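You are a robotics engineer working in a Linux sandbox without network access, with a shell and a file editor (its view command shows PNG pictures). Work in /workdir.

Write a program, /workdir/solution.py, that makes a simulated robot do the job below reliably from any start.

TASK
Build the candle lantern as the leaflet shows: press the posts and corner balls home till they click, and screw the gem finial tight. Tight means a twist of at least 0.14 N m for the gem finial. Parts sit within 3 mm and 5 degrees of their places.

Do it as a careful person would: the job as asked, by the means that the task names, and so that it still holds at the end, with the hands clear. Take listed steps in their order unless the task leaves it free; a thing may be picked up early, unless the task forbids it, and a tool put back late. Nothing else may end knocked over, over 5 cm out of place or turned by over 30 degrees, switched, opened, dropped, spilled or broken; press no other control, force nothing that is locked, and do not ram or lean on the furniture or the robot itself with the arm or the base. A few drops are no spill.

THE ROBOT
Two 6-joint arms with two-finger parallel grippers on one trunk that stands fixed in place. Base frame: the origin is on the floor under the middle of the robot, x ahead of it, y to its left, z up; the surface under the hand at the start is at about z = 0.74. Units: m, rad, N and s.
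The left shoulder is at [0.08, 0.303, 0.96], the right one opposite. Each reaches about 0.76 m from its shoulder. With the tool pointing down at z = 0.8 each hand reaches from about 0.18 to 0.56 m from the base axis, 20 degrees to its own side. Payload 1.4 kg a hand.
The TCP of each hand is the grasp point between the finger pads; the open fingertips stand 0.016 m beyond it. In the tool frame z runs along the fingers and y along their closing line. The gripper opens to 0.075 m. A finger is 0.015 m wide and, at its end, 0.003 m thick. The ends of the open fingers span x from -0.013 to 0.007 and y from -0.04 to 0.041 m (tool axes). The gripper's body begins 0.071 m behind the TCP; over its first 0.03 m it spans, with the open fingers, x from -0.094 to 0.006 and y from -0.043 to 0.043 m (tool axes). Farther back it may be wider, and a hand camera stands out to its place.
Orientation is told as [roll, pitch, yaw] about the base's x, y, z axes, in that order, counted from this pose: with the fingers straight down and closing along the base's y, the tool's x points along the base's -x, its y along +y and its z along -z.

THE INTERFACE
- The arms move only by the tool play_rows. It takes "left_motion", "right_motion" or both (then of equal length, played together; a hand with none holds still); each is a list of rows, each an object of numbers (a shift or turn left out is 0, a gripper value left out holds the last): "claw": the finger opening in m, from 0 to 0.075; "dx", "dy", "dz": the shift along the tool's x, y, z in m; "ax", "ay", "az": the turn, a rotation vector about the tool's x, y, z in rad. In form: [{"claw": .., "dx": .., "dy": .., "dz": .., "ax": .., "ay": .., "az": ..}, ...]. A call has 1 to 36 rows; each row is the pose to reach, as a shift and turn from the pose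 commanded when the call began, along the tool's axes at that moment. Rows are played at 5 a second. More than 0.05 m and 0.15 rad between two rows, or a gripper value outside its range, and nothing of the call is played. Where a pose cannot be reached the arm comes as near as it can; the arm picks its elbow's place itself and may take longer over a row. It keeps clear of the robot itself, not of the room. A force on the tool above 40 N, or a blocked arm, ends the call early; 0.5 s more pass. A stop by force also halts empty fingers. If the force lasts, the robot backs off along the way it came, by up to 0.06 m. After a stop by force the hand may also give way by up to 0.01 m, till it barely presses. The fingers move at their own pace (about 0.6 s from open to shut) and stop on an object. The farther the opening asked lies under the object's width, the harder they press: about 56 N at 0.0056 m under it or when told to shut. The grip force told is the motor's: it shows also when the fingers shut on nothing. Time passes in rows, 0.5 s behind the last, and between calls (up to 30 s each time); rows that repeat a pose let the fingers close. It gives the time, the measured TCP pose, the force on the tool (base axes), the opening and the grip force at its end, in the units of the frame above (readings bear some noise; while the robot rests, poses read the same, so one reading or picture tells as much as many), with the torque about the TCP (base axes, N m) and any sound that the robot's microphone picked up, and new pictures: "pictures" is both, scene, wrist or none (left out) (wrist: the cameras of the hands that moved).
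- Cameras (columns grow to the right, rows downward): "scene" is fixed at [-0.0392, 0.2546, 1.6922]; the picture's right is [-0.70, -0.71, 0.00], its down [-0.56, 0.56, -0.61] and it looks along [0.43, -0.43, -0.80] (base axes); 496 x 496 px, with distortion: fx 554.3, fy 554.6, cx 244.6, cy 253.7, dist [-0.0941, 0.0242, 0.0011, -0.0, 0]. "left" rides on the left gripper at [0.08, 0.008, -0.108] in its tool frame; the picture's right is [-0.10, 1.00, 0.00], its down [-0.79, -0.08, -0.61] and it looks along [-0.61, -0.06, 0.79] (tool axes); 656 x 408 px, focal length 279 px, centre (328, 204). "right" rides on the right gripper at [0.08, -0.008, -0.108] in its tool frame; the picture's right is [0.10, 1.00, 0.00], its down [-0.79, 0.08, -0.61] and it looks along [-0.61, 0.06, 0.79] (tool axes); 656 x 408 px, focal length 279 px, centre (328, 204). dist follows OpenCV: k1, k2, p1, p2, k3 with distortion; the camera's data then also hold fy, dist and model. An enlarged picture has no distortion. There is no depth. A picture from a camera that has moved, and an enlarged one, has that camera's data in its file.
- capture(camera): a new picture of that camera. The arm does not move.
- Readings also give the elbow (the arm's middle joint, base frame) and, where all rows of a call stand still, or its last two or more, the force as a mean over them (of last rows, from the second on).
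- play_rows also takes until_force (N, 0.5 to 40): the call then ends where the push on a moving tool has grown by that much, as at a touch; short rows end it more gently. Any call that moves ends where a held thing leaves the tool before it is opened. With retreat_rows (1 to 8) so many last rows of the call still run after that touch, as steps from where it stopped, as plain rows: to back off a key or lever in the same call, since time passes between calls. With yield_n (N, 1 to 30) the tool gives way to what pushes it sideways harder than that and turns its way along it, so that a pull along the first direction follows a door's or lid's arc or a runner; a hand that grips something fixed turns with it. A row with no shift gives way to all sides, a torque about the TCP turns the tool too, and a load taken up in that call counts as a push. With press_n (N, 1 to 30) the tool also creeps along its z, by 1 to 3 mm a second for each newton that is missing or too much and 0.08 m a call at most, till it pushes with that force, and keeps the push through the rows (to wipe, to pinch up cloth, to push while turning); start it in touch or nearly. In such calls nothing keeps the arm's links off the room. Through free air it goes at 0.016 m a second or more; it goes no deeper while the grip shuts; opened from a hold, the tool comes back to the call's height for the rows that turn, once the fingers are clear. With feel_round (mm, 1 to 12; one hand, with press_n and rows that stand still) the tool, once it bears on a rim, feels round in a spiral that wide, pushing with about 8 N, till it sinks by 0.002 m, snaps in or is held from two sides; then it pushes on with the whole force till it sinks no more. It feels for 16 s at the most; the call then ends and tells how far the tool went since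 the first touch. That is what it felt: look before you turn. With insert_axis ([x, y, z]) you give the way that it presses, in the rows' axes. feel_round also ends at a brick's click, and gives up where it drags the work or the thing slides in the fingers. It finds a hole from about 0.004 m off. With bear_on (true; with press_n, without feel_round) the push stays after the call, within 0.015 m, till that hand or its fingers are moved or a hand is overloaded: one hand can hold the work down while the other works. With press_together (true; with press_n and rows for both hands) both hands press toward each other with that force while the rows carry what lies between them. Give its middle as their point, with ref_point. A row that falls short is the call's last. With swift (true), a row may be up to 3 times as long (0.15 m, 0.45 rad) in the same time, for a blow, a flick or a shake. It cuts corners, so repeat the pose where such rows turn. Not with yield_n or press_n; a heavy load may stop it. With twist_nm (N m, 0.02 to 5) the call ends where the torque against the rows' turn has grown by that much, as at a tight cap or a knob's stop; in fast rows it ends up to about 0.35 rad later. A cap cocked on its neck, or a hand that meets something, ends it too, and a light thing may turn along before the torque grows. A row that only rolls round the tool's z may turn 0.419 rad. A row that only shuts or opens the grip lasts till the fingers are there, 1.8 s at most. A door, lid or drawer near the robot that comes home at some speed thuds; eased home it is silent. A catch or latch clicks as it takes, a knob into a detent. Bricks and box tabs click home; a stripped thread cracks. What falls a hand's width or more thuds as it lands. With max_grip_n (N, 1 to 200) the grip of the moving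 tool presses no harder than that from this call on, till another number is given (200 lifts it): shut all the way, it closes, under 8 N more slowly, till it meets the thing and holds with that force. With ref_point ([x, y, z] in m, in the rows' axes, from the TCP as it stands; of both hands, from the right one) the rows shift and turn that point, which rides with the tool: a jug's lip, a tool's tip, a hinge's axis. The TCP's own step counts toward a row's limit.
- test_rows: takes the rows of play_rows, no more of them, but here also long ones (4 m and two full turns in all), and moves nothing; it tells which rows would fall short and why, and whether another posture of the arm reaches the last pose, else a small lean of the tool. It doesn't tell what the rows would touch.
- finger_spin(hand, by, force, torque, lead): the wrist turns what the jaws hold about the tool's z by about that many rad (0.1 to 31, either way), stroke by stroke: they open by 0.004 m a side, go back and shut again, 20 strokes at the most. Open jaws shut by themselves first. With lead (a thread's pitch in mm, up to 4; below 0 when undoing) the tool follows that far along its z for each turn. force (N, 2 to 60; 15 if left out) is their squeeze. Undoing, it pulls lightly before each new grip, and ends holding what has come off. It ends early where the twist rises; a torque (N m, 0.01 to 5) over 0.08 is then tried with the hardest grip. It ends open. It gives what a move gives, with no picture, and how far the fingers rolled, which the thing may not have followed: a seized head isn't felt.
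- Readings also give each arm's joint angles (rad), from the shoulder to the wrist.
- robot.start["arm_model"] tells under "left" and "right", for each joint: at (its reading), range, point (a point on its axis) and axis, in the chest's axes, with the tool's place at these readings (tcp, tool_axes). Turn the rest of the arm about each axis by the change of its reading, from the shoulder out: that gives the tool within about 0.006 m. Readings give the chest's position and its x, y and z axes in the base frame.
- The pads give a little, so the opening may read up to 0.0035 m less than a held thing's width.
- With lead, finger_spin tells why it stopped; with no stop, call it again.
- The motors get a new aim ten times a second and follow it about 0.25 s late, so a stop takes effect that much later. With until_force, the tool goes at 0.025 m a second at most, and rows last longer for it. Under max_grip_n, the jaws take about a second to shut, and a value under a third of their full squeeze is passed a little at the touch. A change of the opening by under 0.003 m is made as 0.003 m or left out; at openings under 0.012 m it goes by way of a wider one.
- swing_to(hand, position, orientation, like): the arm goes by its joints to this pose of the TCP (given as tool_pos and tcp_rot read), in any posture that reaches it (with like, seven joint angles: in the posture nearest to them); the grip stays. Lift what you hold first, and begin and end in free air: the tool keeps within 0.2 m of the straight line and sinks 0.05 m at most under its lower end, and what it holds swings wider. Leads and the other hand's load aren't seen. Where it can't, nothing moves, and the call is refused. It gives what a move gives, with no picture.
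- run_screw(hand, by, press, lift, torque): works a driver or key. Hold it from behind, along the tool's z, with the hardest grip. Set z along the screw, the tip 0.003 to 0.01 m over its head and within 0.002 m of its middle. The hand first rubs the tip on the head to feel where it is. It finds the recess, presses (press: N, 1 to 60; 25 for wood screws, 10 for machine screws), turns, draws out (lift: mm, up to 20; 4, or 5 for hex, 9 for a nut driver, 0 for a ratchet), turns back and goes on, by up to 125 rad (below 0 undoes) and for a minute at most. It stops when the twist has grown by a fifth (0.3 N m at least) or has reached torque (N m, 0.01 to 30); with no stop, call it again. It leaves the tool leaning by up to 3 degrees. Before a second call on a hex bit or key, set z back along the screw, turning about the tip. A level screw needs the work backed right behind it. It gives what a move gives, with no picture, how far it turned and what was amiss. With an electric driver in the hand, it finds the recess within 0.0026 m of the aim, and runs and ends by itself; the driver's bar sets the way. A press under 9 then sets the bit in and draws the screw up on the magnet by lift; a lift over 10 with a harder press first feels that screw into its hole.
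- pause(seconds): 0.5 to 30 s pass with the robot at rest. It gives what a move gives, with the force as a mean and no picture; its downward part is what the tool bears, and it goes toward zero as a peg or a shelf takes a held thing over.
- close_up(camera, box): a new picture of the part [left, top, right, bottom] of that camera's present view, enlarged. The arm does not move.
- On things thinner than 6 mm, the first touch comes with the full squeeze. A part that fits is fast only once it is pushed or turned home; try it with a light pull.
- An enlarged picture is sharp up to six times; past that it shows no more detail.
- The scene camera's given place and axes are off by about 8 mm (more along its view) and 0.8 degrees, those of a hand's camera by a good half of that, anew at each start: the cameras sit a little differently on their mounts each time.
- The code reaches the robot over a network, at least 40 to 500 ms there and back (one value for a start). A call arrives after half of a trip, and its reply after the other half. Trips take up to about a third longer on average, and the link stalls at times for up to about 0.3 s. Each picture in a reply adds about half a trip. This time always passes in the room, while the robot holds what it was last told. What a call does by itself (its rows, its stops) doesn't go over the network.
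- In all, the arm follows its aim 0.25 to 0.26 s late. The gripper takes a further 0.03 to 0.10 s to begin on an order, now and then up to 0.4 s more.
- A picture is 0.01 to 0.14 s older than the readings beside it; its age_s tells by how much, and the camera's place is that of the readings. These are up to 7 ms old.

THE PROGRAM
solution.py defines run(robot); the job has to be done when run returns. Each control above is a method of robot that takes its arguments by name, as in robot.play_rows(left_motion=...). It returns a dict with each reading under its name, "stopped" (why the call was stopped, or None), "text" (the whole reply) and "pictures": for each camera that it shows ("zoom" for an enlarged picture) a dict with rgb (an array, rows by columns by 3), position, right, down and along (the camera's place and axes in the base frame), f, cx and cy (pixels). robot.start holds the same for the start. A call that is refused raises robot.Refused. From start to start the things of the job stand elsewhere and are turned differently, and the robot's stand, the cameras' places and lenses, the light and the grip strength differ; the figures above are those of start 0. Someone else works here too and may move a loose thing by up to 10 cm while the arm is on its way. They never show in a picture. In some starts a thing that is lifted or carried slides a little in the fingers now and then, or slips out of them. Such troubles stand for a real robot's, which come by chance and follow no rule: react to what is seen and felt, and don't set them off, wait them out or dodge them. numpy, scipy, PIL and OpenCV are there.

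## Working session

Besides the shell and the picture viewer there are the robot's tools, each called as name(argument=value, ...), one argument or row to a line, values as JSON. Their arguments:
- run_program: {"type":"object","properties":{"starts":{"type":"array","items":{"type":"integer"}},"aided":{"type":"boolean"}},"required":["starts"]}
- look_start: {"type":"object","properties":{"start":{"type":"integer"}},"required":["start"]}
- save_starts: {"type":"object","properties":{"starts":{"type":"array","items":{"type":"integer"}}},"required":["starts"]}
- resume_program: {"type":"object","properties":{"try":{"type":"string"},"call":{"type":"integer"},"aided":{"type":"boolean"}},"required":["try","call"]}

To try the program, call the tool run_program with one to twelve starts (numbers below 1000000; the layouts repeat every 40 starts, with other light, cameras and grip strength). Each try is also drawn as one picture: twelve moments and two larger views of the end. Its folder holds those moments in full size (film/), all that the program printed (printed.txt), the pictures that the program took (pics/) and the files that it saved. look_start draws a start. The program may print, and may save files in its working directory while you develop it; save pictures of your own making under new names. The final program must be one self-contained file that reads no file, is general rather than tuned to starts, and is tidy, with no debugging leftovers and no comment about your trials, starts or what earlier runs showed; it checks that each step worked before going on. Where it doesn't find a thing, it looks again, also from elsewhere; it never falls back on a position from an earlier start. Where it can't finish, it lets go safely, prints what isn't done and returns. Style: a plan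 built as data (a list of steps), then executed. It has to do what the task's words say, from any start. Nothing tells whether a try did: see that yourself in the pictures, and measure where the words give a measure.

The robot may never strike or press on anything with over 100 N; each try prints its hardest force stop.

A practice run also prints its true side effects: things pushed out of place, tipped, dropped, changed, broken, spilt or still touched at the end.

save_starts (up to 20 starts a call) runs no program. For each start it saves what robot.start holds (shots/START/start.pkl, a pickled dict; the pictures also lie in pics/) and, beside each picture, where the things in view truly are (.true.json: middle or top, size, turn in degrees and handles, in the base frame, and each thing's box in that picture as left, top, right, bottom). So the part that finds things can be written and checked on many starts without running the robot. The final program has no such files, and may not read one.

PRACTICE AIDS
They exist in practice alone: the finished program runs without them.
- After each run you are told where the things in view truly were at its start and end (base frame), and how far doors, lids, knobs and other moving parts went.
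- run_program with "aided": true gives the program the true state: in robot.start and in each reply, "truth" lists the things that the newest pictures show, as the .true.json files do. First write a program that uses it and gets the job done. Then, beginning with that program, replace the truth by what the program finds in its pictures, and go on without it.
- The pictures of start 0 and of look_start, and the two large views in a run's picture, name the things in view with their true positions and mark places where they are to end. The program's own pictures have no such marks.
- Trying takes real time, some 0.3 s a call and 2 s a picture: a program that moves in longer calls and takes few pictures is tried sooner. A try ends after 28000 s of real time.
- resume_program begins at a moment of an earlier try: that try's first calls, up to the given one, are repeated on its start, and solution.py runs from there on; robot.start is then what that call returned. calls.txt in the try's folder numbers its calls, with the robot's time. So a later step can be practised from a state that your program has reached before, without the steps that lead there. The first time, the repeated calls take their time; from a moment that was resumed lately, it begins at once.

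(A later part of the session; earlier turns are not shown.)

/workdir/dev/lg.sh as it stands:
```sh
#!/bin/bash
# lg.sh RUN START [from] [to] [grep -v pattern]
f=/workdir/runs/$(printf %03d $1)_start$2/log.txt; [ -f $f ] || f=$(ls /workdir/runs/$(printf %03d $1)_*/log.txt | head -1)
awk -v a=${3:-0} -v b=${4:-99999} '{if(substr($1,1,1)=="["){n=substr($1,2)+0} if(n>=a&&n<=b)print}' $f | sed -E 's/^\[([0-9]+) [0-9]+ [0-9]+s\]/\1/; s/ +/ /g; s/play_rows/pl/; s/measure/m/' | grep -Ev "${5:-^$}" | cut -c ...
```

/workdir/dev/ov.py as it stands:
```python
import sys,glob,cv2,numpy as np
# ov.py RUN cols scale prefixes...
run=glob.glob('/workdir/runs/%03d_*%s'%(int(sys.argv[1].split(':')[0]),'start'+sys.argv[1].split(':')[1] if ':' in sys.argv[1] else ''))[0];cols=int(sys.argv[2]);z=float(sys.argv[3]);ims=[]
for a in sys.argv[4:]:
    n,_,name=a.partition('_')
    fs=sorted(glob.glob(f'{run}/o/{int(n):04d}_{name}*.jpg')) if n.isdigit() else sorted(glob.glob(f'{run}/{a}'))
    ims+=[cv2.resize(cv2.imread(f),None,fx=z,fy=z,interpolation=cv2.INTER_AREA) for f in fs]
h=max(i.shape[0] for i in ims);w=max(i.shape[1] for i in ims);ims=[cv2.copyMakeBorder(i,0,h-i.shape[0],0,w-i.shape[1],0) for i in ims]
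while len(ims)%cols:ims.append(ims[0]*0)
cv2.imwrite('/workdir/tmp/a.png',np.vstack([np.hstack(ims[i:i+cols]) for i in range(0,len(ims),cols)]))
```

run_program(
  starts=[20,21,22,23,24,25,26,27,28,29],
)

```text
start 20: the program ran to its end; ended at 1565 s after 1267 calls; force stops 0; side effects: none; picture: runs/032_start20/film.png
truly, at the start (base frame, m): lantern plinth middle [0.488, -0.197, 0.753], turned -157.0 degrees; mirror pane middle [0.316, 0.081, 0.797], turned -93.0 degrees; lattice pane middle [0.384, 0.077, 0.797], turned -93.0 degrees; lattice pane middle [0.452, 0.073, 0.797], turned -93.0 degrees; lattice pane middle [0.52, 0.069, 0.797], turned -93.0 degrees; candle cup middle [0.32, -0.358, 0.76], turned -163.0 degrees; battery candle middle [0.304, -0.478, 0.781], turned -89.0 degrees; top frame middle [0.452, -0.382, 0.759], turned 167.0 degrees; lantern roof middle [0.486, -0.56, 0.774], turned -89.0 degrees; grooved post middle [0.311, -0.039, 0.808], turned -93.0 degrees; grooved post middle [0.378, -0.043, 0.808], turned -93.0 degrees; grooved post middle [0.446, -0.047, 0.808], turned -93.0 degrees; grooved post middle [0.514, -0.051, 0.808], turned -93.0 degrees; gem finial middle [0.405, -0.504, 0.76], turned 126.0 degrees; corner ball middle [0.293, -0.433, 0.758], turned 94.0 degrees; corner ball middle [0.347, -0.603, 0.758], turned 96.0 degrees
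truly, at the end (base frame, m): lantern plinth middle [0.377, -0.218, 0.753], turned -158.0 degrees; mirror pane middle [0.424, -0.2, 0.809], turned 112.0 degrees; lattice pane middle [0.359, -0.172, 0.809], turned -158.0 degrees; lattice pane middle [0.397, -0.264, 0.809], turned -157.0 degrees; lattice pane middle [0.331, -0.238, 0.809], turned -67.0 degrees; candle cup middle [0.377, -0.219, 0.772], turned -83.0 degrees; top frame middle [0.377, -0.218, 0.871], turned 111.0 degrees; lantern roof middle [0.377, -0.219, 0.895], turned -69.0 degrees; grooved post middle [0.404, -0.153, 0.808], turned 112.0 degrees; grooved post middle [0.442, -0.245, 0.808], turned 112.0 degrees; grooved post middle [0.312, -0.191, 0.808], turned -158.0 degrees; grooved post middle [0.35, -0.283, 0.808], turned -67.0 degrees; gem finial middle [0.377, -0.219, 0.924], turned 179.0 degrees; corner ball middle [0.407, -0.15, 0.885], turned 46.0 degrees; corner ball middle [0.446, -0.248, 0.885], turned 163.0 degrees; corner ball middle [0.308, -0.188, 0.885], turned -95.0 degrees
calls 1267 done 20 766 ball 4 is not where it should be; 854 ball 2 is not where it should be; 904 ball 3 is not where it should be

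start 21: the program ran to its end; ended at 1847 s after 1368 calls; force stops 0; side effects: none; picture: runs/032_start21/film.png
truly, at the start (base frame, m): lantern plinth middle [0.474, -0.182, 0.753], turned -8.0 degrees; mirror pane middle [0.27, 0.136, 0.797], turned -90.0 degrees; lattice pane middle [0.338, 0.136, 0.797], turned -90.0 degrees; lattice pane middle [0.406, 0.136, 0.797], turned -90.0 degrees; lattice pane middle [0.474, 0.136, 0.797], turned -90.0 degrees; candle cup middle [0.273, -0.327, 0.76], turned -33.0 degrees; battery candle middle [0.329, -0.426, 0.781], turned 145.0 degrees; top frame middle [0.453, -0.375, 0.759], turned -90.0 degrees; lantern roof middle [0.503, -0.59, 0.771], turned 136.0 degrees; grooved post middle [0.272, 0.016, 0.808], turned -90.0 degrees; grooved post middle [0.34, 0.016, 0.808], turned -90.0 degrees; grooved post middle [0.408, 0.016, 0.808], turned -90.0 degrees; grooved post middle [0.476, 0.016, 0.808], turned -90.0 degrees; gem finial middle [0.239, -0.591, 0.753], turned -25.0 degrees; corner ball middle [0.22, -0.399, 0.75], turned 112.0 degrees; corner ball middle [0.354, -0.515, 0.758], turned -21.0 degrees
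truly, at the end (base frame, m): lantern plinth middle [0.376, -0.191, 0.753], turned -9.0 degrees; battery candle middle [0.375, -0.19, 0.797], turned -168.0 degrees; top frame middle [0.376, -0.191, 0.871], turned -9.0 degrees; lantern roof middle [0.376, -0.192, 0.895], turned 171.0 degrees; grooved post middle [0.433, -0.149, 0.808], turned -99.0 degrees; grooved post middle [0.418, -0.248, 0.808], turned 172.0 degrees; grooved post middle [0.334, -0.134, 0.808], turned 172.0 degrees; grooved post middle [0.319, -0.233, 0.808], turned -8.0 degrees; gem finial middle [0.376, -0.192, 0.924], turned 109.0 degrees; corner ball middle [0.42, -0.252, 0.885], turned 141.0 degrees; corner ball middle [0.437, -0.147, 0.885], turned -9.0 degrees; roof board middle [0.408, -0.43, 0.758], turned -90.0 degrees
calls 1368 done 20

start 22: the program ran to its end; ended at 1546 s after 1360 calls; force stops 0; side effects: none; picture: runs/032_start22/film.png
truly, at the start (base frame, m): lantern plinth middle [0.458, -0.085, 0.753], turned 100.0 degrees; mirror pane middle [0.413, 0.176, 0.797], turned -89.0 degrees; lattice pane middle [0.481, 0.178, 0.797], turned -89.0 degrees; lattice pane middle [0.549, 0.18, 0.797], turned -89.0 degrees; lattice pane middle [0.617, 0.181, 0.797], turned -89.0 degrees; candle cup middle [0.351, -0.242, 0.758], turned 51.0 degrees; battery candle middle [0.37, -0.347, 0.781], turned -70.0 degrees; top frame middle [0.553, -0.325, 0.759], turned -90.0 degrees; lantern roof middle [0.582, -0.479, 0.774], turned 79.0 degrees; grooved post middle [0.417, 0.057, 0.808], turned -89.0 degrees; grooved post middle [0.485, 0.058, 0.808], turned -89.0 degrees; grooved post middle [0.553, 0.06, 0.808], turned -89.0 degrees; grooved post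 middle [0.621, 0.061, 0.808], turned -89.0 degrees; gem finial middle [0.344, -0.562, 0.754], turned 112.0 degrees; corner ball middle [0.451, -0.374, 0.758], turned -26.0 degrees; corner ball middle [0.453, -0.43, 0.758], turned -90.0 degrees
truly, at the end (base frame, m): lantern plinth middle [0.341, -0.103, 0.753], turned 82.0 degrees; mirror pane middle [0.391, -0.111, 0.809], turned -98.0 degrees; lattice pane middle [0.348, -0.053, 0.809], turned -8.0 degrees; lattice pane middle [0.333, -0.153, 0.809], turned -9.0 degrees; lattice pane middle [0.291, -0.095, 0.809], turned -98.0 degrees; candle cup middle [0.341, -0.103, 0.772], turned 42.0 degrees; battery candle middle [0.341, -0.102, 0.797], turned 151.0 degrees; top frame middle [0.341, -0.103, 0.871], turned -99.0 degrees; lantern roof middle [0.341, -0.104, 0.895], turned 80.0 degrees; grooved post middle [0.398, -0.061, 0.808], turned -99.0 degrees; grooved post middle [0.383, -0.16, 0.808], turned -97.0 degrees; grooved post middle [0.299, -0.046, 0.808], turned 172.0 degrees; grooved post middle [0.284, -0.145, 0.808], turned 171.0 degrees; gem finial middle [0.341, -0.104, 0.924], turned 103.0 degrees; corner ball middle [0.28, -0.147, 0.885], turned 127.0 degrees; corner ball middle [0.297, -0.042, 0.885], turned 108.0 degrees
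calls 1360 done 20 846 ball 2 is not where it should be; 1167 fingers do not get round finial

start 23: the program ran to its end; ended at 1487 s after 1283 calls; force stops 0; side effects: none; picture: runs/032_start23/film.png
truly, at the start (base frame, m): lantern plinth middle [0.44, -0.134, 0.753], turned 117.0 degrees; mirror pane middle [0.238, 0.18, 0.797], turned -93.0 degrees; lattice pane middle [0.306, 0.177, 0.797], turned -93.0 degrees; lattice pane middle [0.374, 0.174, 0.797], turned -93.0 degrees; lattice pane middle [0.442, 0.17, 0.797], turned -93.0 degrees; candle cup middle [0.216, -0.281, 0.76], turned -180.0 degrees; battery candle middle [0.19, -0.396, 0.777], turned 168.0 degrees; top frame middle [0.403, -0.325, 0.759], turned -90.0 degrees; lantern roof middle [0.446, -0.52, 0.773], turned -97.0 degrees; grooved post middle [0.234, 0.06, 0.808], turned -93.0 degrees; grooved post middle [0.302, 0.057, 0.808], turned -93.0 degrees; grooved post middle [0.37, 0.054, 0.808], turned -93.0 degrees; grooved post middle [0.438, 0.05, 0.808], turned -93.0 degrees; gem finial middle [0.248, -0.485, 0.76], turned -90.0 degrees; corner ball middle [0.269, -0.438, 0.758], turned 120.0 degrees; corner ball middle [0.347, -0.455, 0.758], turned 174.0 degrees
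truly, at the end (base frame, m): lantern plinth middle [0.321, -0.087, 0.753], turned 99.0 degrees; mirror pane middle [0.37, -0.08, 0.809], turned -81.0 degrees; lattice pane middle [0.313, -0.037, 0.809], turned 8.0 degrees; lattice pane middle [0.329, -0.136, 0.809], turned -171.0 degrees; lattice pane middle [0.271, -0.095, 0.809], turned -81.0 degrees; candle cup middle [0.32, -0.087, 0.772], turned 152.0 degrees; battery candle middle [0.319, -0.088, 0.797], turned 87.0 degrees; top frame middle [0.321, -0.087, 0.871], turned 8.0 degrees; lantern roof middle [0.32, -0.088, 0.895], turned 9.0 degrees; grooved post middle [0.378, -0.129, 0.808], turned -81.0 degrees; grooved post middle [0.362, -0.03, 0.808], turned 8.0 degrees; grooved post middle [0.264, -0.045, 0.808], turned -82.0 degrees; grooved post middle [0.279, -0.144, 0.808], turned -171.0 degrees; gem finial middle [0.32, -0.088, 0.924], turned 132.0 degrees; corner ball middle [0.381, -0.132, 0.885], turned -67.0 degrees; corner ball middle [0.276, -0.147, 0.885], turned 45.0 degrees
calls 1283 done 20

start 24: the program ran to its end; ended at 2143 s after 1350 calls; force stops 0; side effects: none; picture: runs/032_start24/film.png
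truly, at the start (base frame, m): lantern plinth middle [0.485, -0.225, 0.753], turned -144.0 degrees; mirror pane middle [0.379, 0.089, 0.797], turned -92.0 degrees; lattice pane middle [0.447, 0.087, 0.797], turned -92.0 degrees; lattice pane middle [0.515, 0.085, 0.797], turned -92.0 degrees; lattice pane middle [0.582, 0.083, 0.797], turned -92.0 degrees; candle cup middle [0.403, -0.395, 0.76], turned -90.0 degrees; battery candle middle [0.438, -0.485, 0.781], turned -4.0 degrees; top frame middle [0.553, -0.425, 0.759], turned -90.0 degrees; lantern roof middle [0.583, -0.562, 0.774], turned -90.0 degrees; grooved post middle [0.376, -0.031, 0.808], turned -92.0 degrees; grooved post middle [0.444, -0.033, 0.808], turned -92.0 degrees; grooved post middle [0.512, -0.035, 0.808], turned -92.0 degrees; grooved post middle [0.58, -0.037, 0.808], turned -92.0 degrees; gem finial middle [0.439, -0.543, 0.76], turned 37.0 degrees; corner ball middle [0.326, -0.477, 0.75], turned -166.0 degrees; corner ball middle [0.471, -0.601, 0.758], turned 25.0 degrees
truly, at the end (base frame, m): lantern plinth middle [0.402, -0.231, 0.753], turned -158.0 degrees; lattice pane middle [0.382, -0.184, 0.809], turned -158.0 degrees; lattice pane middle [0.421, -0.278, 0.809], turned -158.0 degrees; lattice pane middle [0.355, -0.251, 0.809], turned 112.0 degrees; candle cup middle [0.402, -0.231, 0.772], turned 141.0 degrees; battery candle middle [0.401, -0.231, 0.797], turned -86.0 degrees; top frame middle [0.402, -0.231, 0.871], turned -69.0 degrees; lantern roof middle [0.402, -0.232, 0.895], turned -69.0 degrees; grooved post middle [0.429, -0.166, 0.808], turned 112.0 degrees; grooved post middle [0.467, -0.259, 0.808], turned -158.0 degrees; grooved post middle [0.336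, -0.204, 0.808], turned -68.0 degrees; grooved post middle [0.374, -0.296, 0.808], turned -71.0 degrees; gem finial middle [0.402, -0.232, 0.924], turned 90.0 degrees; corner ball middle [0.333, -0.201, 0.885], turned -153.0 degrees; corner ball middle [0.371, -0.3, 0.885], turned -66.0 degrees; corner ball middle [0.432, -0.163, 0.885], turned 165.0 degrees
calls 1350 done 20 667 pane 3 is not where it should be

start 25: the program ran to its end; ended at 885 s after 426 calls; force stops 0; side effects: none; picture: runs/032_start25/film.png
truly, at the start (base frame, m): lantern plinth middle [0.441, 0.042, 0.753], turned 92.0 degrees; mirror pane middle [0.411, 0.31, 0.797], turned -88.0 degrees; lattice pane middle [0.479, 0.312, 0.797], turned -88.0 degrees; lattice pane middle [0.547, 0.314, 0.797], turned -88.0 degrees; lattice pane middle [0.615, 0.316, 0.797], turned -88.0 degrees; candle cup middle [0.399, -0.114, 0.76], turned -120.0 degrees; battery candle middle [0.416, -0.208, 0.781], turned 135.0 degrees; top frame middle [0.53, -0.134, 0.759], turned -11.0 degrees; lantern roof middle [0.598, -0.368, 0.773], turned 19.0 degrees; grooved post middle [0.416, 0.19, 0.808], turned -88.0 degrees; grooved post middle [0.483, 0.192, 0.808], turned -88.0 degrees; grooved post middle [0.551, 0.194, 0.808], turned -88.0 degrees; grooved post middle [0.619, 0.196, 0.808], turned -88.0 degrees; gem finial middle [0.36, -0.283, 0.76], turned -127.0 degrees; corner ball middle [0.479, -0.237, 0.758], turned -157.0 degrees; corner ball middle [0.555, -0.259, 0.758], turned -86.0 degrees
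truly, at the end (base frame, m): lantern plinth middle [0.388, 0.062, 0.753], turned 79.0 degrees; mirror pane middle [0.411, 0.31, 0.797], turned -88.0 degrees; lattice pane middle [0.479, 0.312, 0.797], turned -88.0 degrees; lattice pane middle [0.547, 0.314, 0.797], turned -88.0 degrees; lattice pane middle [0.615, 0.316, 0.797], turned -88.0 degrees; candle cup middle [0.388, 0.061, 0.772], turned 79.0 degrees; battery candle middle [0.388, 0.06, 0.797], turned 22.0 degrees; top frame middle [0.53, -0.134, 0.759], turned -11.0 degrees; lantern roof middle [0.598, -0.368, 0.773], turned 19.0 degrees; grooved post middle [0.416, 0.19, 0.808], turned -88.0 degrees; grooved post middle [0.483, 0.192, 0.808], turned -88.0 degrees; grooved post middle [0.551, 0.194, 0.808], turned -88.0 degrees; grooved post middle [0.619, 0.196, 0.808], turned -88.0 degrees; gem finial middle [0.36, -0.283, 0.76], turned -127.0 degrees; corner ball middle [0.479, -0.237, 0.758], turned -157.0 degrees; corner ball middle [0.555, -0.259, 0.758], turned -86.0 degrees
STOP far left post cannot find the post 1
calls 426 done 4 195 post 1 is not where it should be; 266 cannot find post 1; 344 cannot find post 1; 425 cannot find post 1

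start 26: the program ran to its end; ended at 1701 s after 1302 calls; force stops 0; side effects: none; picture: runs/032_start26/film.png
truly, at the start (base frame, m): lantern plinth middle [0.386, -0.153, 0.753], turned 59.0 degrees; mirror pane middle [0.293, 0.132, 0.797], turned -91.0 degrees; lattice pane middle [0.361, 0.131, 0.797], turned -91.0 degrees; lattice pane middle [0.429, 0.13, 0.797], turned -91.0 degrees; lattice pane middle [0.497, 0.129, 0.797], turned -91.0 degrees; candle cup middle [0.248, -0.305, 0.758], turned 142.0 degrees; battery candle middle [0.347, -0.511, 0.781], turned -7.0 degrees; top frame middle [0.453, -0.375, 0.759], turned -90.0 degrees; lantern roof middle [0.496, -0.542, 0.774], turned -81.0 degrees; grooved post middle [0.292, 0.012, 0.808], turned -91.0 degrees; grooved post middle [0.36, 0.011, 0.808], turned -91.0 degrees; grooved post middle [0.428, 0.01, 0.808], turned -91.0 degrees; grooved post middle [0.496, 0.009, 0.808], turned -91.0 degrees; gem finial middle [0.292, -0.498, 0.76], turned 6.0 degrees; corner ball middle [0.412, -0.586, 0.75], turned -11.0 degrees; corner ball middle [0.416, -0.467, 0.758], turned 170.0 degrees
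truly, at the end (base frame, m): lantern plinth middle [0.387, -0.152, 0.753], turned 59.0 degrees; mirror pane middle [0.43, -0.177, 0.809], turned -121.0 degrees; lattice pane middle [0.412, -0.109, 0.809], turned 149.0 degrees; lattice pane middle [0.361, -0.196, 0.809], turned 149.0 degrees; lattice pane middle [0.345, -0.126, 0.809], turned -121.0 degrees; candle cup middle [0.386, -0.151, 0.772], turned 83.0 degrees; battery candle middle [0.386, -0.151, 0.797], turned 49.0 degrees; top frame middle [0.387, -0.152, 0.871], turned -32.0 degrees; lantern roof middle [0.387, -0.153, 0.895], turned 58.0 degrees; grooved post middle [0.455, -0.135, 0.808], turned 148.0 degrees; grooved post middle [0.404, -0.221, 0.808], turned 149.0 degrees; grooved post middle [0.37, -0.084, 0.808], turned -122.0 degrees; grooved post middle [0.318, -0.169, 0.808], turned -31.0 degrees; gem finial middle [0.387, -0.153, 0.924], turned 179.0 degrees; corner ball middle [0.404, -0.225, 0.885], turned -138.0 degrees; corner ball middle [0.314, -0.169, 0.885], turned -14.0 degrees
calls 1302 done 20

start 27: the program ran to its end; ended at 1611 s after 1255 calls; force stops 0; side effects: none; picture: runs/032_start27/film.png
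truly, at the start (base frame, m): lantern plinth middle [0.346, -0.103, 0.753], turned 120.0 degrees; mirror pane middle [0.299, 0.189, 0.797], turned -93.0 degrees; lattice pane middle [0.367, 0.186, 0.797], turned -93.0 degrees; lattice pane middle [0.434, 0.182, 0.797], turned -93.0 degrees; lattice pane middle [0.502, 0.178, 0.797], turned -93.0 degrees; candle cup middle [0.27, -0.267, 0.76], turned -152.0 degrees; battery candle middle [0.405, -0.56, 0.759], turned -6.0 degrees; top frame middle [0.453, -0.325, 0.759], turned -90.0 degrees; lantern roof middle [0.504, -0.45, 0.774], turned 99.0 degrees; grooved post middle [0.294, 0.07, 0.808], turned -93.0 degrees; grooved post middle [0.361, 0.066, 0.808], turned -93.0 degrees; grooved post middle [0.429, 0.062, 0.808], turned -93.0 degrees; grooved post middle [0.497, 0.058, 0.808], turned -93.0 degrees; gem finial middle [0.24, -0.474, 0.755], turned 41.0 degrees; corner ball middle [0.417, -0.433, 0.758], turned -74.0 degrees; corner ball middle [0.37, -0.457, 0.758], turned -43.0 degrees
truly, at the end (base frame, m): lantern plinth middle [0.34, -0.096, 0.753], turned 122.0 degrees; lattice pane middle [0.367, -0.137, 0.809], turned -148.0 degrees; lattice pane middle [0.297, -0.122, 0.809], turned -58.0 degrees; top frame middle [0.34, -0.095, 0.871], turned -149.0 degrees; lantern roof middle [0.34, -0.095, 0.895], turned -150.0 degrees; grooved post middle [0.409, -0.111, 0.808], turned -148.0 degrees; grooved post middle [0.271, -0.08, 0.808], turned -148.0 degrees; grooved post middle [0.324, -0.164, 0.808], turned -148.0 degrees; gem finial middle [0.34, -0.095, 0.924], turned -172.0 degrees; corner ball middle [0.413, -0.113, 0.885], turned -46.0 degrees; corner ball middle [0.322, -0.168, 0.885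], turned 165.0 degrees; corner ball middle [0.358, -0.023, 0.885], turned 137.0 degrees; corner ball middle [0.267, -0.078, 0.885], turned 106.0 degrees; roof board middle [0.408, -0.38, 0.758], turned -90.0 degrees
calls 1255 done 20 772 hole of ball 1 does not show

start 28: the program ran to its end; ended at 1478 s after 1196 calls; force stops 0; side effects: none; picture: runs/032_start28/film.png
truly, at the start (base frame, m): lantern plinth middle [0.458, -0.094, 0.753], turned -138.0 degrees; mirror pane middle [0.398, 0.17, 0.797], turned -90.0 degrees; lattice pane middle [0.466, 0.17, 0.797], turned -90.0 degrees; lattice pane middle [0.534, 0.17, 0.797], turned -90.0 degrees; lattice pane middle [0.602, 0.17, 0.797], turned -90.0 degrees; candle cup middle [0.407, -0.239, 0.758], turned 76.0 degrees; battery candle middle [0.406, -0.503, 0.781], turned 171.0 degrees; top frame middle [0.549, -0.331, 0.759], turned -109.0 degrees; lantern roof middle [0.592, -0.478, 0.774], turned -95.0 degrees; grooved post middle [0.4, 0.05, 0.808], turned -90.0 degrees; grooved post middle [0.468, 0.05, 0.808], turned -90.0 degrees; grooved post middle [0.536, 0.05, 0.808], turned -90.0 degrees; grooved post middle [0.604, 0.05, 0.808], turned -90.0 degrees; gem finial middle [0.379, -0.435, 0.76], turned 25.0 degrees; corner ball middle [0.438, -0.443, 0.758], turned 32.0 degrees; corner ball middle [0.437, -0.307, 0.758], turned -30.0 degrees
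truly, at the end (base frame, m): lantern plinth middle [0.378, -0.11, 0.753], turned -159.0 degrees; mirror pane middle [0.397, -0.157, 0.809], turned -159.0 degrees; lattice pane middle [0.425, -0.092, 0.809], turned -69.0 degrees; lattice pane middle [0.331, -0.127, 0.809], turned -68.0 degrees; lattice pane middle [0.361, -0.064, 0.809], turned 21.0 degrees; candle cup middle [0.378, -0.11, 0.772], turned 68.0 degrees; battery candle middle [0.378, -0.111, 0.797], turned 23.0 degrees; top frame middle [0.378, -0.11, 0.871], turned -68.0 degrees; lantern roof middle [0.378, -0.11, 0.895], turned -68.0 degrees; grooved post middle [0.443, -0.139, 0.808], turned -159.0 degrees; grooved post middle [0.349, -0.175, 0.808], turned -69.0 degrees; grooved post middle [0.407, -0.046, 0.808], turned -157.0 degrees; grooved post middle [0.313, -0.081, 0.808], turned -161.0 degrees; gem finial middle [0.378, -0.11, 0.924], turned -169.0 degrees; corner ball middle [0.447, -0.139, 0.885], turned 4.0 degrees; corner ball middle [0.408, -0.041, 0.885], turned 179.0 degrees
calls 1196 done 20

start 29: the program ran to its end; ended at 1575 s after 1360 calls; force stops 0; side effects: none; picture: runs/032_start29/film.png
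truly, at the start (base frame, m): lantern plinth middle [0.325, -0.12, 0.753], turned -61.0 degrees; mirror pane middle [0.241, 0.157, 0.797], turned -86.0 degrees; lattice pane middle [0.309, 0.162, 0.797], turned -86.0 degrees; lattice pane middle [0.376, 0.167, 0.797], turned -86.0 degrees; lattice pane middle [0.444, 0.172, 0.797], turned -86.0 degrees; candle cup middle [0.268, -0.288, 0.76], turned -122.0 degrees; battery candle middle [0.209, -0.361, 0.781], turned -84.0 degrees; top frame middle [0.403, -0.325, 0.759], turned -90.0 degrees; lantern roof middle [0.436, -0.452, 0.774], turned 7.0 degrees; grooved post middle [0.252, 0.037, 0.808], turned -86.0 degrees; grooved post middle [0.319, 0.042, 0.808], turned -86.0 degrees; grooved post middle [0.387, 0.048, 0.808], turned -86.0 degrees; grooved post middle [0.455, 0.053, 0.808], turned -86.0 degrees; gem finial middle [0.189, -0.477, 0.755], turned 133.0 degrees; corner ball middle [0.291, -0.43, 0.758], turned 69.0 degrees; corner ball middle [0.284, -0.381, 0.758], turned -153.0 degrees
truly, at the end (base frame, m): lantern plinth middle [0.324, -0.12, 0.753], turned -62.0 degrees; lattice pane middle [0.349, -0.163, 0.809], turned -152.0 degrees; lattice pane middle [0.281, -0.145, 0.809], turned -62.0 degrees; top frame middle [0.324, -0.12, 0.871], turned 28.0 degrees; lantern roof middle [0.325, -0.121, 0.895], turned 28.0 degrees; grooved post middle [0.392, -0.14, 0.808], turned -152.0 degrees; grooved post middle [0.345, -0.052, 0.808], turned -152.0 degrees; grooved post middle [0.304, -0.188, 0.808], turned -152.0 degrees; gem finial middle [0.325, -0.121, 0.924], turned -40.0 degrees; corner ball middle [0.253, -0.098, 0.885], turned 108.0 degrees; corner ball middle [0.302, -0.192, 0.885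], turned 67.0 degrees; corner ball middle [0.347, -0.049, 0.885], turned -132.0 degrees; corner ball middle [0.396, -0.143, 0.885], turned -30.0 degrees; roof board middle [0.358, -0.38, 0.758], turned -90.0 degrees
calls 1360 done 20
```

```bash
cd /workdir
W=150 dev/lg.sh 32 25 178 215 | head -70
```

```text
178 pl r 4 [-0.75 -0.41 -0.01 0.38 -0.19 0.2 ] F[5. 4. 1.] T[-0.07 0.05 -0.01] w36.4 
179 pl r 4 [-0.42 -0.32 0.01 0.15 -0.18 0.07] F[0. 2. 0.] T[-0.02 0. 0.04] w36.4 
180 pl r 4 [ 0.48 1.65 0.03 -0.25 -0.07 0.01] F[-3. -2. 1.] T[-0.02 0.06 0.03] w36.4 
181 pl r 4 [ 0.3 -1.11 17.36 0.21 -0.18 -0.12] F[1. 0. 1.] T[-0.01 0.03 0.05] w36.4 
181 DOWN [-0.21 -0.39 11.62 -0.17 0.05 -0.01]
182 pl r 3 [-0.76 -0.59 14.06 -0. -0. -0.01] F[-0. 1. 2.] T[-0.02 0.01 0.02] w36.4 
182 DOWN [ 0.29 -0.84 -0.4 -0.17 0.05 -0.13]
183 m r candle True sup 0.67 seen 0.48 surp 0 moved [ 0.1 -0.1 -0. -0.1 -0.1 0. ] z3.3
184 m r cup True sup 0.75 seen 0.38 surp 1 moved [-0.5 -0.7 -0.5 -0.1 0.1 -0. ] z3.6
184 IN [ 0.22 -0.14 0.43 -0.23 -0.22 -0.03]
185 pl r 2 [0. 0. 0. 0. 0. 0.] F[2. 0. 1.] T[-0.04 -0.01 -0.01] w45.4 
186 pl r 8 [ 2.49 0.63 -62.42 -0. -0.1 0.01] F[-2. -2. -2.] T[ 0.02 -0.04 -0.02] w45.4 
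187 m r cup True sup 0.80 seen 0.50 surp 1 moved [-0. -1.4 -0.1 -0. 0.1 -0.1] z4.2
188 m r candle True sup 0.81 seen 0.70 surp 0 moved [ 0.3 -0.1 -0. 0.2 -0. -0. ] z4.3
188 SEATED [True] [ 0.27 -0.13 0.01 0.19 -0.02 -0. ]
188 CHECKPOINT far left post
189 pl r 23 [-392.8 -483.32 -164.68 -1.47 -3.75 -4.12] F[ 4. -5. 4.] T[ 0.09 0.01 -0.06] w45.4 
190 FETCH post 1 left cost 0.6 tilt 0 [ 0. 2. 86.] slant 0
191 pl l 22 [ 207.63 -318.31 88.27 1.38 -2.56 140.11] F[-1. 0. -0.] T[ 0.06 -0.05 0.05] w31.3 
192 m l rack True sup 0.44 seen 0.29 surp 4 moved [ 0.2 -0.6 0.9 -0.2 0.1 0.4] z1.5
193 m l post 1 False sup 0.11 seen 0.80 surp -1 moved [ 0. 0. 0. -0. -0. 0.] z4.3
194 m l left True sup 0.84 seen 1.00 surp 0 moved [ 0. -0.1 -0.1 -0. -0. -0. ] z2.7
195 pl l 1 [-2.03 -5.7 0.76 0.43 -0.26 1.24] F[ 4. -2. 1.] T[0.04 0.02 0.01] w31.3 
195 TROUBLE far left post : the post 1 is not where it should be
197 pl l 13 [-114.81 -107.56 -77.22 -0.3 -1.77 -77.88] F[ 1. -0. -0.] T[-0.05 0. -0.02] w14.4 
198 m l plinth True sup 0.61 seen 0.62 surp 1 moved [ 0.3 -0. 1.5 -0.1 -0.1 0.1] z1.0
198 m l rack False sup 0.34 seen 0.58 surp -1 moved [ 0. 0. 0. 0. 0. -0.] z1.0
198 m l tray True sup 0.84 seen 0.43 surp 1 moved [-0.8 -1.1 0.3 -0. -0. -0.1] z1.0
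199 m l post 1 False sup 0.10 seen 0.81 surp -1 moved [-0. 0. 0. 0. -0. 0.] z4.5
199 FRONT 290.41277199415316 145.1320883570798
201 pl l 17 [-178.11 145.15 -4.91 -5.83 5.55 107. ] F[-1. 0. -0.] T[0. 0.01 0.04] w14.4 
202 m l plinth True sup 0.54 seen 0.73 surp 2 moved [ 1.2 1.8 -0.3 0.1 -0.1 0. ] z1.0
202 m l rack None sup 0.53 seen 0.34 surp -1 moved [ 0. -0. 0. -0. -0. 0.] z1.0
202 m l tray True sup 0.74 seen 0.50 surp 2 moved [ 1.2 0.3 1.4 -0. -0.1 0. ] z1.0
203 m l post 1 False sup 0.09 seen 0.82 surp -1 moved [ 0. -0. 0. 0. 0. -0.] z4.5
204 examine post 1 sup 0.53 seen 0.51 col 1.00 [0.18 0.02 0.75] tilt 95/90
205 examine post 1 sup 0.14 seen 0.80 col 0.87 [ 0.57 -0.33 0.75] tilt 86/90
205 FRONT 290.41277199415316 144.9543540835464
207 pl l 24 [-159.29 -77.28 -7.65 -5.21 -3.94 -155.94] F[-2. 3. -2.] T[-0.02 0.04 -0.06] w14.4 
208 m l plinth True sup 0.63 seen 0.80 surp 0 moved [ 0.7 -1.1 0.7 -0.1 -0.1 -0.1] z1.0
208 m l rack False sup 0.29 seen 0.57 surp -1 moved [ 0. -0. 0. -0. 0. 0.] z1.0
208 m l tray True sup 0.78 seen 0.31 surp 1 moved [-0.8 -0.5 0.7 -0. -0.1 -0.1] z1.0
209 m l post 1 False sup 0.07 seen 0.80 surp -1 moved [ 0. -0. 0. 0. -0. -0.] z4.5
210 examine post 1 sup 0.49 seen 0.77 col 0.80 [0.2 0.58 0.77] tilt 89/90
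210 FRONT 290.41277199415316 144.92980630499252
212 pl l 16 [-178.84 151.44 28.34 17.33 -0.46 96.78] F[ 2. -1. 1.] T[0.02 0.05 0.07] w14.4 
213 m l plinth True sup 0.69 seen 0.55 surp 0 moved [-0.3 0.6 -0.5 0. 0.1 0.1] z1.0
213 m l rack False sup 0.38 seen 0.49 surp -1 moved [-0. -0. 0. 0. 0. -0.] z1.0
213 m l tray True sup 0.74 seen 0.19 surp 1 moved [-1.2 -0.4 -0.1 0. -0. -0.2] z1.0
214 m l post 1 False sup 0.09 seen 0.78 surp -1 moved [-0. 0. 0. -0. 0. -0.] z4.5
214 FRONT 290.41277199415316 144.75915343955563
```

look_start(
  start=28,
)

```text
t: 0.0
left_tool_pos: [0.2972, 0.4, 0.9606]
left_tcp_rot: [0.012, 0.007, 0.002]
left_force: [0.1, -0.7, 0.2]
left_torque: [0.01, 0.01, -0.02]
left_opening: 0.0749
left_finger_force: 0.0
left_joint angles: [-0.335, 0.106, 0.0, 1.792, 1.246, 1.585, -0.332]
left_elbow: [0.105, 0.3158, 1.223]
right_tool_pos: [0.3152, -0.2959, 0.9616]
right_tcp_rot: [0.004, -0.003, 0.0]
right_force: [-0.8, -0.5, -0.8]
right_torque: [-0.01, 0.0, 0.03]
right_opening: 0.0749
right_finger_force: 0.0
right_joint angles: [0.012, 0.103, 0.0, 1.789, 1.246, 1.567, 0.012]
right_elbow: [0.107, -0.2989, 1.2229]
chest position: [0.0001, -0.0001, 0.9599]
chest axes: [[1.0, 0.0, 0.0], [0.0, 1.0, 0.0], [0.0, 0.0, 1.0]]
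pictures: runs/033_start28/pics/000_scene.png, runs/033_start28/pics/000_right.png, runs/033_start28/pics/000_left.png
```

```bash
cd /workdir && ls runs/033_start28/pics/ start0/pics; W=150 dev/lg.sh 32 25 1 120 | grep -E "rack" | head -20; python dev/ov.py 32:25 2 1 192 198_rack 208_rack; python -c "
import cv2,numpy as np
a=cv2.imread('tmp/a.png');b=cv2.imread('runs/033_start28/pics/000_scene.png');print(b.shape)
b=cv2.resize(b,(408,408));a[408:,656:656+408]=b;cv2.imwrite('tmp/a.png',a)"
```

```text
runs/033_start28/pics/:
000_left.json
000_left.png
000_right.json
000_right.png
000_scene.json
000_scene.png

start0/pics:
000_left.json
000_left.png
000_right.json
000_right.png
000_scene.json
000_scene.png
14 examine rack sup 0.10 seen 0.14 col 0.69 [ 0.53 -0.2 0.82] tilt 1/0
18 examine rack sup 0.52 seen 0.62 col 0.78 [0.45 0.27 0.8 ] tilt 1/0
31 m l rack False sup 0.41 seen 0.75 surp -1 moved [-0. 0. 0. -0. 0. -0.] z1.0
45 m r rack None sup 0.31 seen 0.05 surp -1 moved [ 0. 0. 0. 0. -0. 0.] z1.0
59 m l rack True sup 0.50 seen 0.54 surp 3 moved [-1. 0.1 0.6 0.1 0.2 -0. ] z1.0
65 m r rack False sup 0.44 seen 0.52 surp -1 moved [-0. 0. 0. 0. -0. -0.] z1.0
69 m r rack True sup 0.52 seen 0.53 surp 3 moved [-0.4 -0. 1.5 0.2 0. 0. ] z1.0
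73 m r rack True sup 0.49 seen 0.45 surp 8 moved [-6.2 -0.1 1.2 0. -0.3 -0.8] z1.0
78 m l rack None sup 0.39 seen 0.18 surp -1 moved [ 0. 0. -0. -0. -0. -0.] z1.0
82 m l rack None sup 0.54 seen 0.15 surp -1 moved [-0. 0. 0. -0. 0. 0.] z1.0
86 m l rack False sup 0.37 seen 0.52 surp -1 moved [ 0. 0. 0. -0. 0. -0.] z1.0
(496, 496, 3)
```

View /workdir/tmp/a.png

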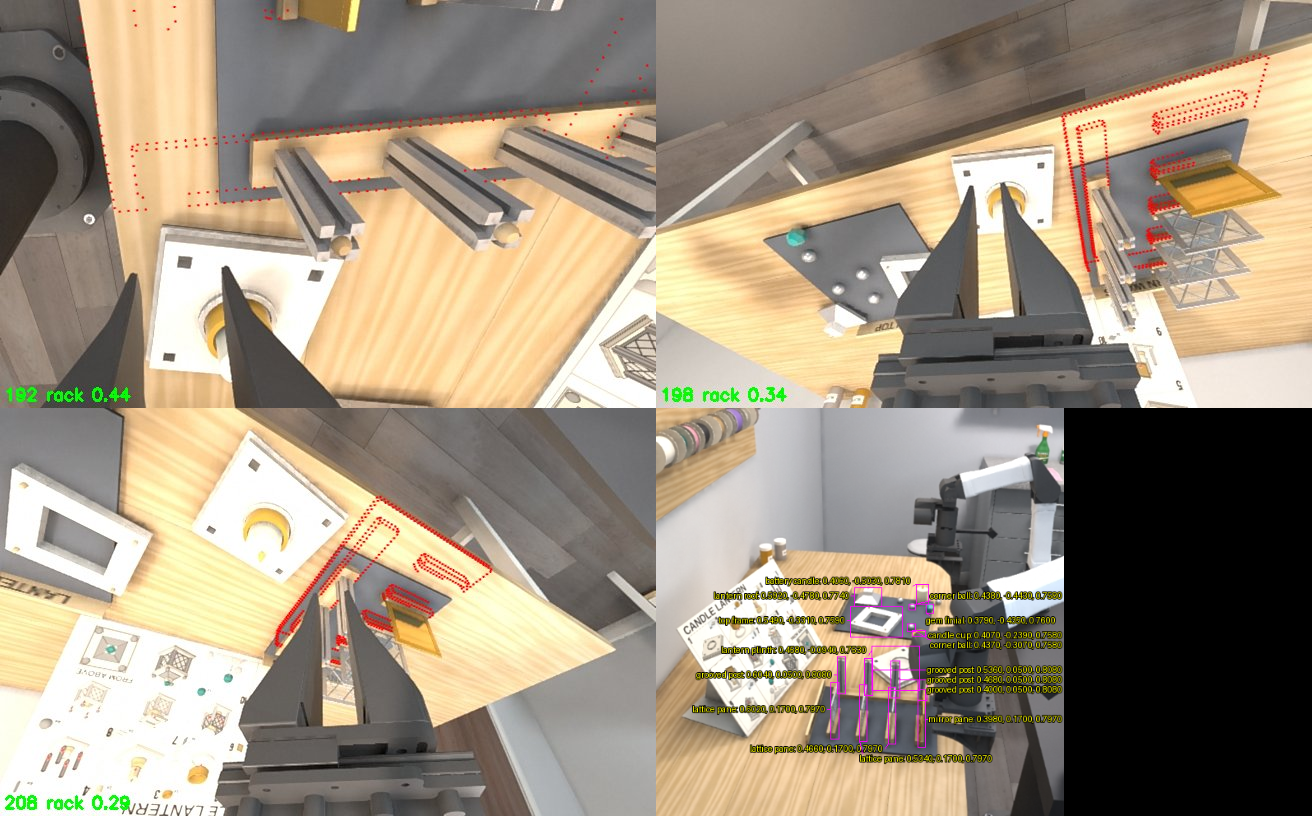

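```bash
cd /workdir && ls -la pics | head; ls tmp/*leaf* tmp/*.png 2>/dev/null | head -20; sed -n 175,319p src/d_vision.py; sed -n 1,106p src/f_belief.py | grep -n "class Body" -A22; grep -n "def rack_shape" -A12 src/c_parts.py; grep -n "def tray_shape" -A6 src/c_parts.py
```

```text
total 8
drwxr-xr-x 2 agent agent 4096 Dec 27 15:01 .
drwxr-xr-x 9 agent agent 4096 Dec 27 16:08 ..
tmp/a.png
tmp/b.png
            draws = draws[np.linalg.norm((draws - draws[0]) * travel, axis=1) > max(2.5, slack)]
        if slack == 1:
            return [root @ z for z in best]
        jitter = rng.normal(size=(150, 1, 6)) * np.minimum(0.45 * slack / np.maximum(travel, 1e-9), 0.8)
        jitter[0] = 0
        draws, slack = (np.array(best) + jitter).reshape(-1, 6), slack // 2


def refine(pictures, camera, shape, start, prior, cov, screens):
    """Pulls the shape's edges onto the pictures' edges, from a start within a few pixels."""
    T, stiffness = start, np.linalg.inv(cov)
    for widths in ((2.0, 1.6, 1.3, 1.0), (1.0, 0.8, 0.8, 0.8)):
        outlines = [o for o in (Outline(p, camera, shape, T, screens) for p in pictures) if len(o.points) > 3]
        if not outlines:
            return Fit(T)
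        offsets, strength, glare = (np.concatenate(part) for part in zip(*(o.candidates(6) for o in outlines)))
        jacobian, weights, scale = (np.concatenate([getattr(o, name) for o in outlines])
                                    for name in ("jacobian", "weights", "scale"))
        variance = (0.4 ** 2 + (0.08 * MM * scale) ** 2) * max(4, weights.sum() / 30)
        step, away = np.zeros(6), gap(T, prior)
        for width in widths:
            misfit = offsets - (jacobian @ step)[:, None]
            match = strength * np.exp(-0.5 * misfit ** 2 / (width ** 2 + (0.1 * MM * scale[:, None]) ** 2))
            share = match / (match.sum(1, keepdims=True) + 0.15)
            trust = weights * share.sum(1) / variance
            target = (share * offsets).sum(1) / np.maximum(share.sum(1), 1e-9)
            info, pull = jacobian.T * trust @ jacobian, jacobian.T @ (trust * target)
            step = np.linalg.solve(info + stiffness, pull - stiffness @ away)
        T = nudged(T, step)
    telling = weights * np.where(glare, 0.2, 1)
    length, away = sum(o.seen for o in outlines), gap(T, prior)
    return Fit(T, info, pull - info @ step, telling @ match.max(1) / telling.sum(), min(1.0, length / outlines[0].whole),
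               length * telling.sum() / weights.sum(), away @ stiffness @ away)


def fit_shape(pictures, camera, shape, T, cov, screens=(), tries=3):
    """The pose near T (covariance cov) at which the shape explains the pictures best."""
    outlines = [o for o in (Outline(p, camera, shape, T, screens, 200) for p in pictures) if len(o.points) > 3]
    if not outlines:
        return Fit(T)
    fits = [refine(pictures, camera, shape, nudged(T, step), T, cov, screens)
            for step in rough_steps(outlines, cov, tries)]
    return max(fits, key=lambda fit: fit.score)


def sightings(picture, camera, kind, rests, allowed):
    """(score, pose) of the best places on the table at which the picture shows such a thing, for each way to lie."""
    eye, axes = camera[:3, 3], camera[:3, :3]
    size = kind.radius * picture.f / (1.15 * (eye[2] - TABLE))
    slack = int(np.clip(2 ** round(math.log2(size / 9)), 1, 8))
    floor = TABLE + (0 if kind in FLAT else MAT / 2)
    pixels = np.mgrid[0:picture.width:slack, 0:picture.height:slack].reshape(2, -1).T
    rays, tiles = picture.rays(pixels) @ axes.T, np.floor(pixels / (0.4 * picture.f)) @ [1, 100]
    found = []
    for number, rest in enumerate(rests):
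        spots = eye + rays * (floor + moved(rest, kind.middle)[2] - eye[2]) / np.minimum(rays[:, 2:], -0.05)
        usable = allowed(spots)
        for tile in np.unique(tiles[usable]):
            here = spots[usable & (tiles == tile)]
            shifts = np.float32((here - here.mean(0)) @ axes)[:, None]
            for yaw in kind.yaws(rest, 1.3 * slack / min(size, 90)):
                T = pose(here.mean(0), (yawed(yaw) @ rest)[:3, :3]) @ pose(-kind.middle)
                score = placings(picture, inv(camera) @ T, kind, shifts, slack)
                for _ in range(3):
                    best = score.argmax()
                    found.append((score[best], number, pose(here[best] - here.mean(0)) @ T))
                    score[np.linalg.norm(here - here[best], axis=1) < 0.7 * kind.radius] = 0
    kept = []
    for score, number, T in sorted(found, key=lambda entry: -entry[0])[:300]:
        middle = moved(T, kind.middle)
        if score > 0 and all(number != n or np.linalg.norm(middle - m) > 0.7 * kind.radius for _, _, n, m in kept):
            kept.append((score, T, number, middle))
    return [entry[:2] for entry in kept]


def placings(picture, view, kind, shifts, slack):
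    """How well edges and colour match a thing at this pose in the camera's frame, for each of the shifts."""
    core, score = np.float32(moved(view, kind.core)), np.zeros(len(shifts))
    likely = picture.share(kind.tint, picture.project(core[::4] + shifts)) > 0.3
    if likely.any():
        eye = inv(view)[:3, 3]
        points, tangents, weights, _ = kind.shape.edges(eye)
        marks = np.searchsorted(np.cumsum(weights), (np.arange(60) + 0.5) / 60 * weights.sum())
        marks = marks[~kind.shape.hides(eye, points[marks])]
        seen = np.float32(moved(view, points[marks]))
        along = picture.project(seen + MM * tangents[marks] @ view[:3, :3].T) - picture.project(seen)
        edges = picture.edge_score(slack, picture.project(seen + shifts[likely]), direction_bins(along[:, ::-1] * [1, -1]))
        colour = picture.share(kind.tint, picture.project(core + shifts[likely]))
        score[likely] = (edges.mean(1) + 0.1) * np.minimum(1.25 * colour, 1)
    return score


def ball_attitudes(picture, camera, T):
    """The two likeliest poses of a ball at T that turn its hole towards the camera, if any do."""
    view = inv(camera) @ T
    steps = np.arange(3000) + 0.5
    ways = np.c_[np.cos(2.4 * steps), np.sin(2.4 * steps), 1 - steps / 1500]
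    ways[:, :2] *= np.sqrt(1 - ways[:, 2:] ** 2)
    ways = ways[ways @ unit(view[:3, 3]) < -0.25]
    first = unit(np.cross(ways, (0.6, 0.8, 0)))
    angles = np.linspace(0, 2 * math.pi, 20, endpoint=False)[:, None, None]
    ring = (np.cos(angles) * first + np.sin(angles) * np.cross(ways, first)).transpose(1, 0, 2)
    hole, lip, flat, rim = (picture.project(view[:3, 3] + (8 * ways[:, None] + radius * ring) * MM)
                            for radius in (2, 3.7, 6.2, 8.26))
    slack = 4 if picture.f / view[2, 3] > 3 / MM else 2
    edges = sum(picture.edge_score(slack, circle, direction_bins(
        (np.roll(circle, 1, 1) - np.roll(circle, -1, 1))[..., ::-1] * [1, -1])).mean(1) for circle in (lip, rim)) / 2
    inside, around = (picture.sample(circle).mean(2) for circle in (hole, flat))
    contrast = np.abs(around.mean(1) - inside.mean(1)) / (around.mean(1) + inside.mean(1) + 10)
    score, found = edges + np.minimum(contrast, 0.25) - around.std(1) / around.mean(1), []
    while len(found) < 2 and score.max() > 0.35:
        way = ways[score.argmax()]
        swing = Rotation.align_vectors([-camera[:3, :3] @ way], [T[:3, 2]])[0]
        found.append(pose(T[:3, 3], swing.as_matrix() @ T[:3, :3]))
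        score[ways @ way > 0.97] = 0
    return found


def hole_score(picture, camera, holed, blank):
    """How well the edges of a ball's hole show, less the unevenness of the flat around it."""
    ring = np.array([(r * math.cos(a), r * math.sin(a), -8) for r in (5.2, 6.2, 7.2) for a in np.arange(24) * 15 * DEG])
    flat = picture.sample(picture.project(moved(inv(camera) @ holed.T, ring * MM))).mean(1)
    gain = (holed.support * holed.length - blank.support * blank.length) / max(holed.length - blank.length, 20)
    return gain - 1.5 * min(flat.std() / flat.mean(), 0.15)


def fit_part(picture, camera, body, T, cov, screens, tries=3):
    """As fit_shape; but the thing may also lie at an echo of that pose, and a ball may have its hole anywhere else."""
    fit = blank = fit_shape([picture], camera, body.shape, T, cov, screens, tries)
    if body.kind and fit.support < 0.8:
        echoes = [fit_shape([picture], camera, body.shape, fit.T @ echo, spread(3 * MM, 0.7 * DEG), screens, 2)
                  for echo in body.kind.echoes]
        fit = max([fit] + [echo for echo in echoes if echo.support > fit.support + 0.1], key=lambda entry: entry.evidence)
    if body.kind is not BALL or fit.seen < 0.3:
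        return fit
    sight, options = unit(camera[:3, 3] - T[:3, 3]), []
    if sight @ T[:3, 2] < -0.2:
        swing = Rotation.align_vectors([UP if sight[2] > 0.4 else sight], [T[:3, 2]])[0].as_matrix()
        blank = fit_shape([picture], camera, body.shape, pose(T[:3, 3], swing @ T[:3, :3]), cov, screens, tries)
        hidden = fit.length < blank.length + 20
        options.append((0.25 if hidden else hole_score(picture, camera, fit, blank) + 0.12, fit))
    for there in ball_attitudes(picture, camera, max(fit, blank, key=lambda entry: entry.evidence).T):
        holed = fit_shape([picture], camera, body.shape, there, spread(0.5 * MM, 4 * DEG), screens, 1)
        options.append((hole_score(picture, camera, holed, blank), holed))
    return max(options + [(0.24, blank)], key=lambda option: option[0])[1]
57:class Body:
58-    """A rigid thing at pose T in its parent: the room, a hand or another body."""
59-
60-    def __init__(self, belief, kind=None, name=""):
61-        self.belief, self.kind, self.name = belief, kind, name
62-        self.parent, self.T, self.play = None, np.eye(4), None
63-        self.slot = belief.add(self, np.zeros((6, 6)))
64-
65-    @property
66-    def shape(self):
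67-        return self.kind.shape
68-
69-    def pose(self):
70-        return self.parent.pose() @ self.T
71-
72-    def line(self):
73-        """The body and all those that it rests in."""
74-        return [self] + (self.parent.line() if isinstance(self.parent, Body) else [])
75-
76-    def root(self):
77-        return self.line()[-1]
78-
79-    def jacobian(self):
83:def rack_shape():
84-    """The tray of the walls; its origin is on the table, in the middle of the row of posts."""
85-    s = Shape(6).box((-142, 149), (-29, 188), (0, 8), ribs=0).box((149, 155), (-29, 187), (0, 35), 0.3, 0, 0.3)
86-    s.box((-123.5, 123.5), (-15, 15), (8, 20), 0.7)
87-    for x, side in itertools.product(RACK_PLACES, (1, -1)):
88-        s.box((x + 2.2 * side, x + 10 * side)[::side], (75, 164), (8, 24.5), 0.5, 0.1)
89-    return s
90-
91-
92-def tray_shape():
93-    return Shape(6).box((-145, 145), (-128.5, 128.5), (0, 8), ribs=0).box((145, 151), (-128.5, 128.5), (0, 32), 0.3, 0, 0.3)
94-
95-
92:def tray_shape():
93-    return Shape(6).box((-145, 145), (-128.5, 128.5), (0, 8), ribs=0).box((145, 151), (-128.5, 128.5), (0, 32), 0.3, 0, 0.3)
94-
95-
96-# A finger's sections: z, the x of its back edge, and the y of its inner and outer face.
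97-FINGER = np.array([(16, -6.5, 0, 2.8), (-11, -30, 0.8, 7.6), (-25, -53, 1.7, 13.5), (-35, -95, 2.4, 17.6),
98-                   (-50, -95, 3, 24)])
```

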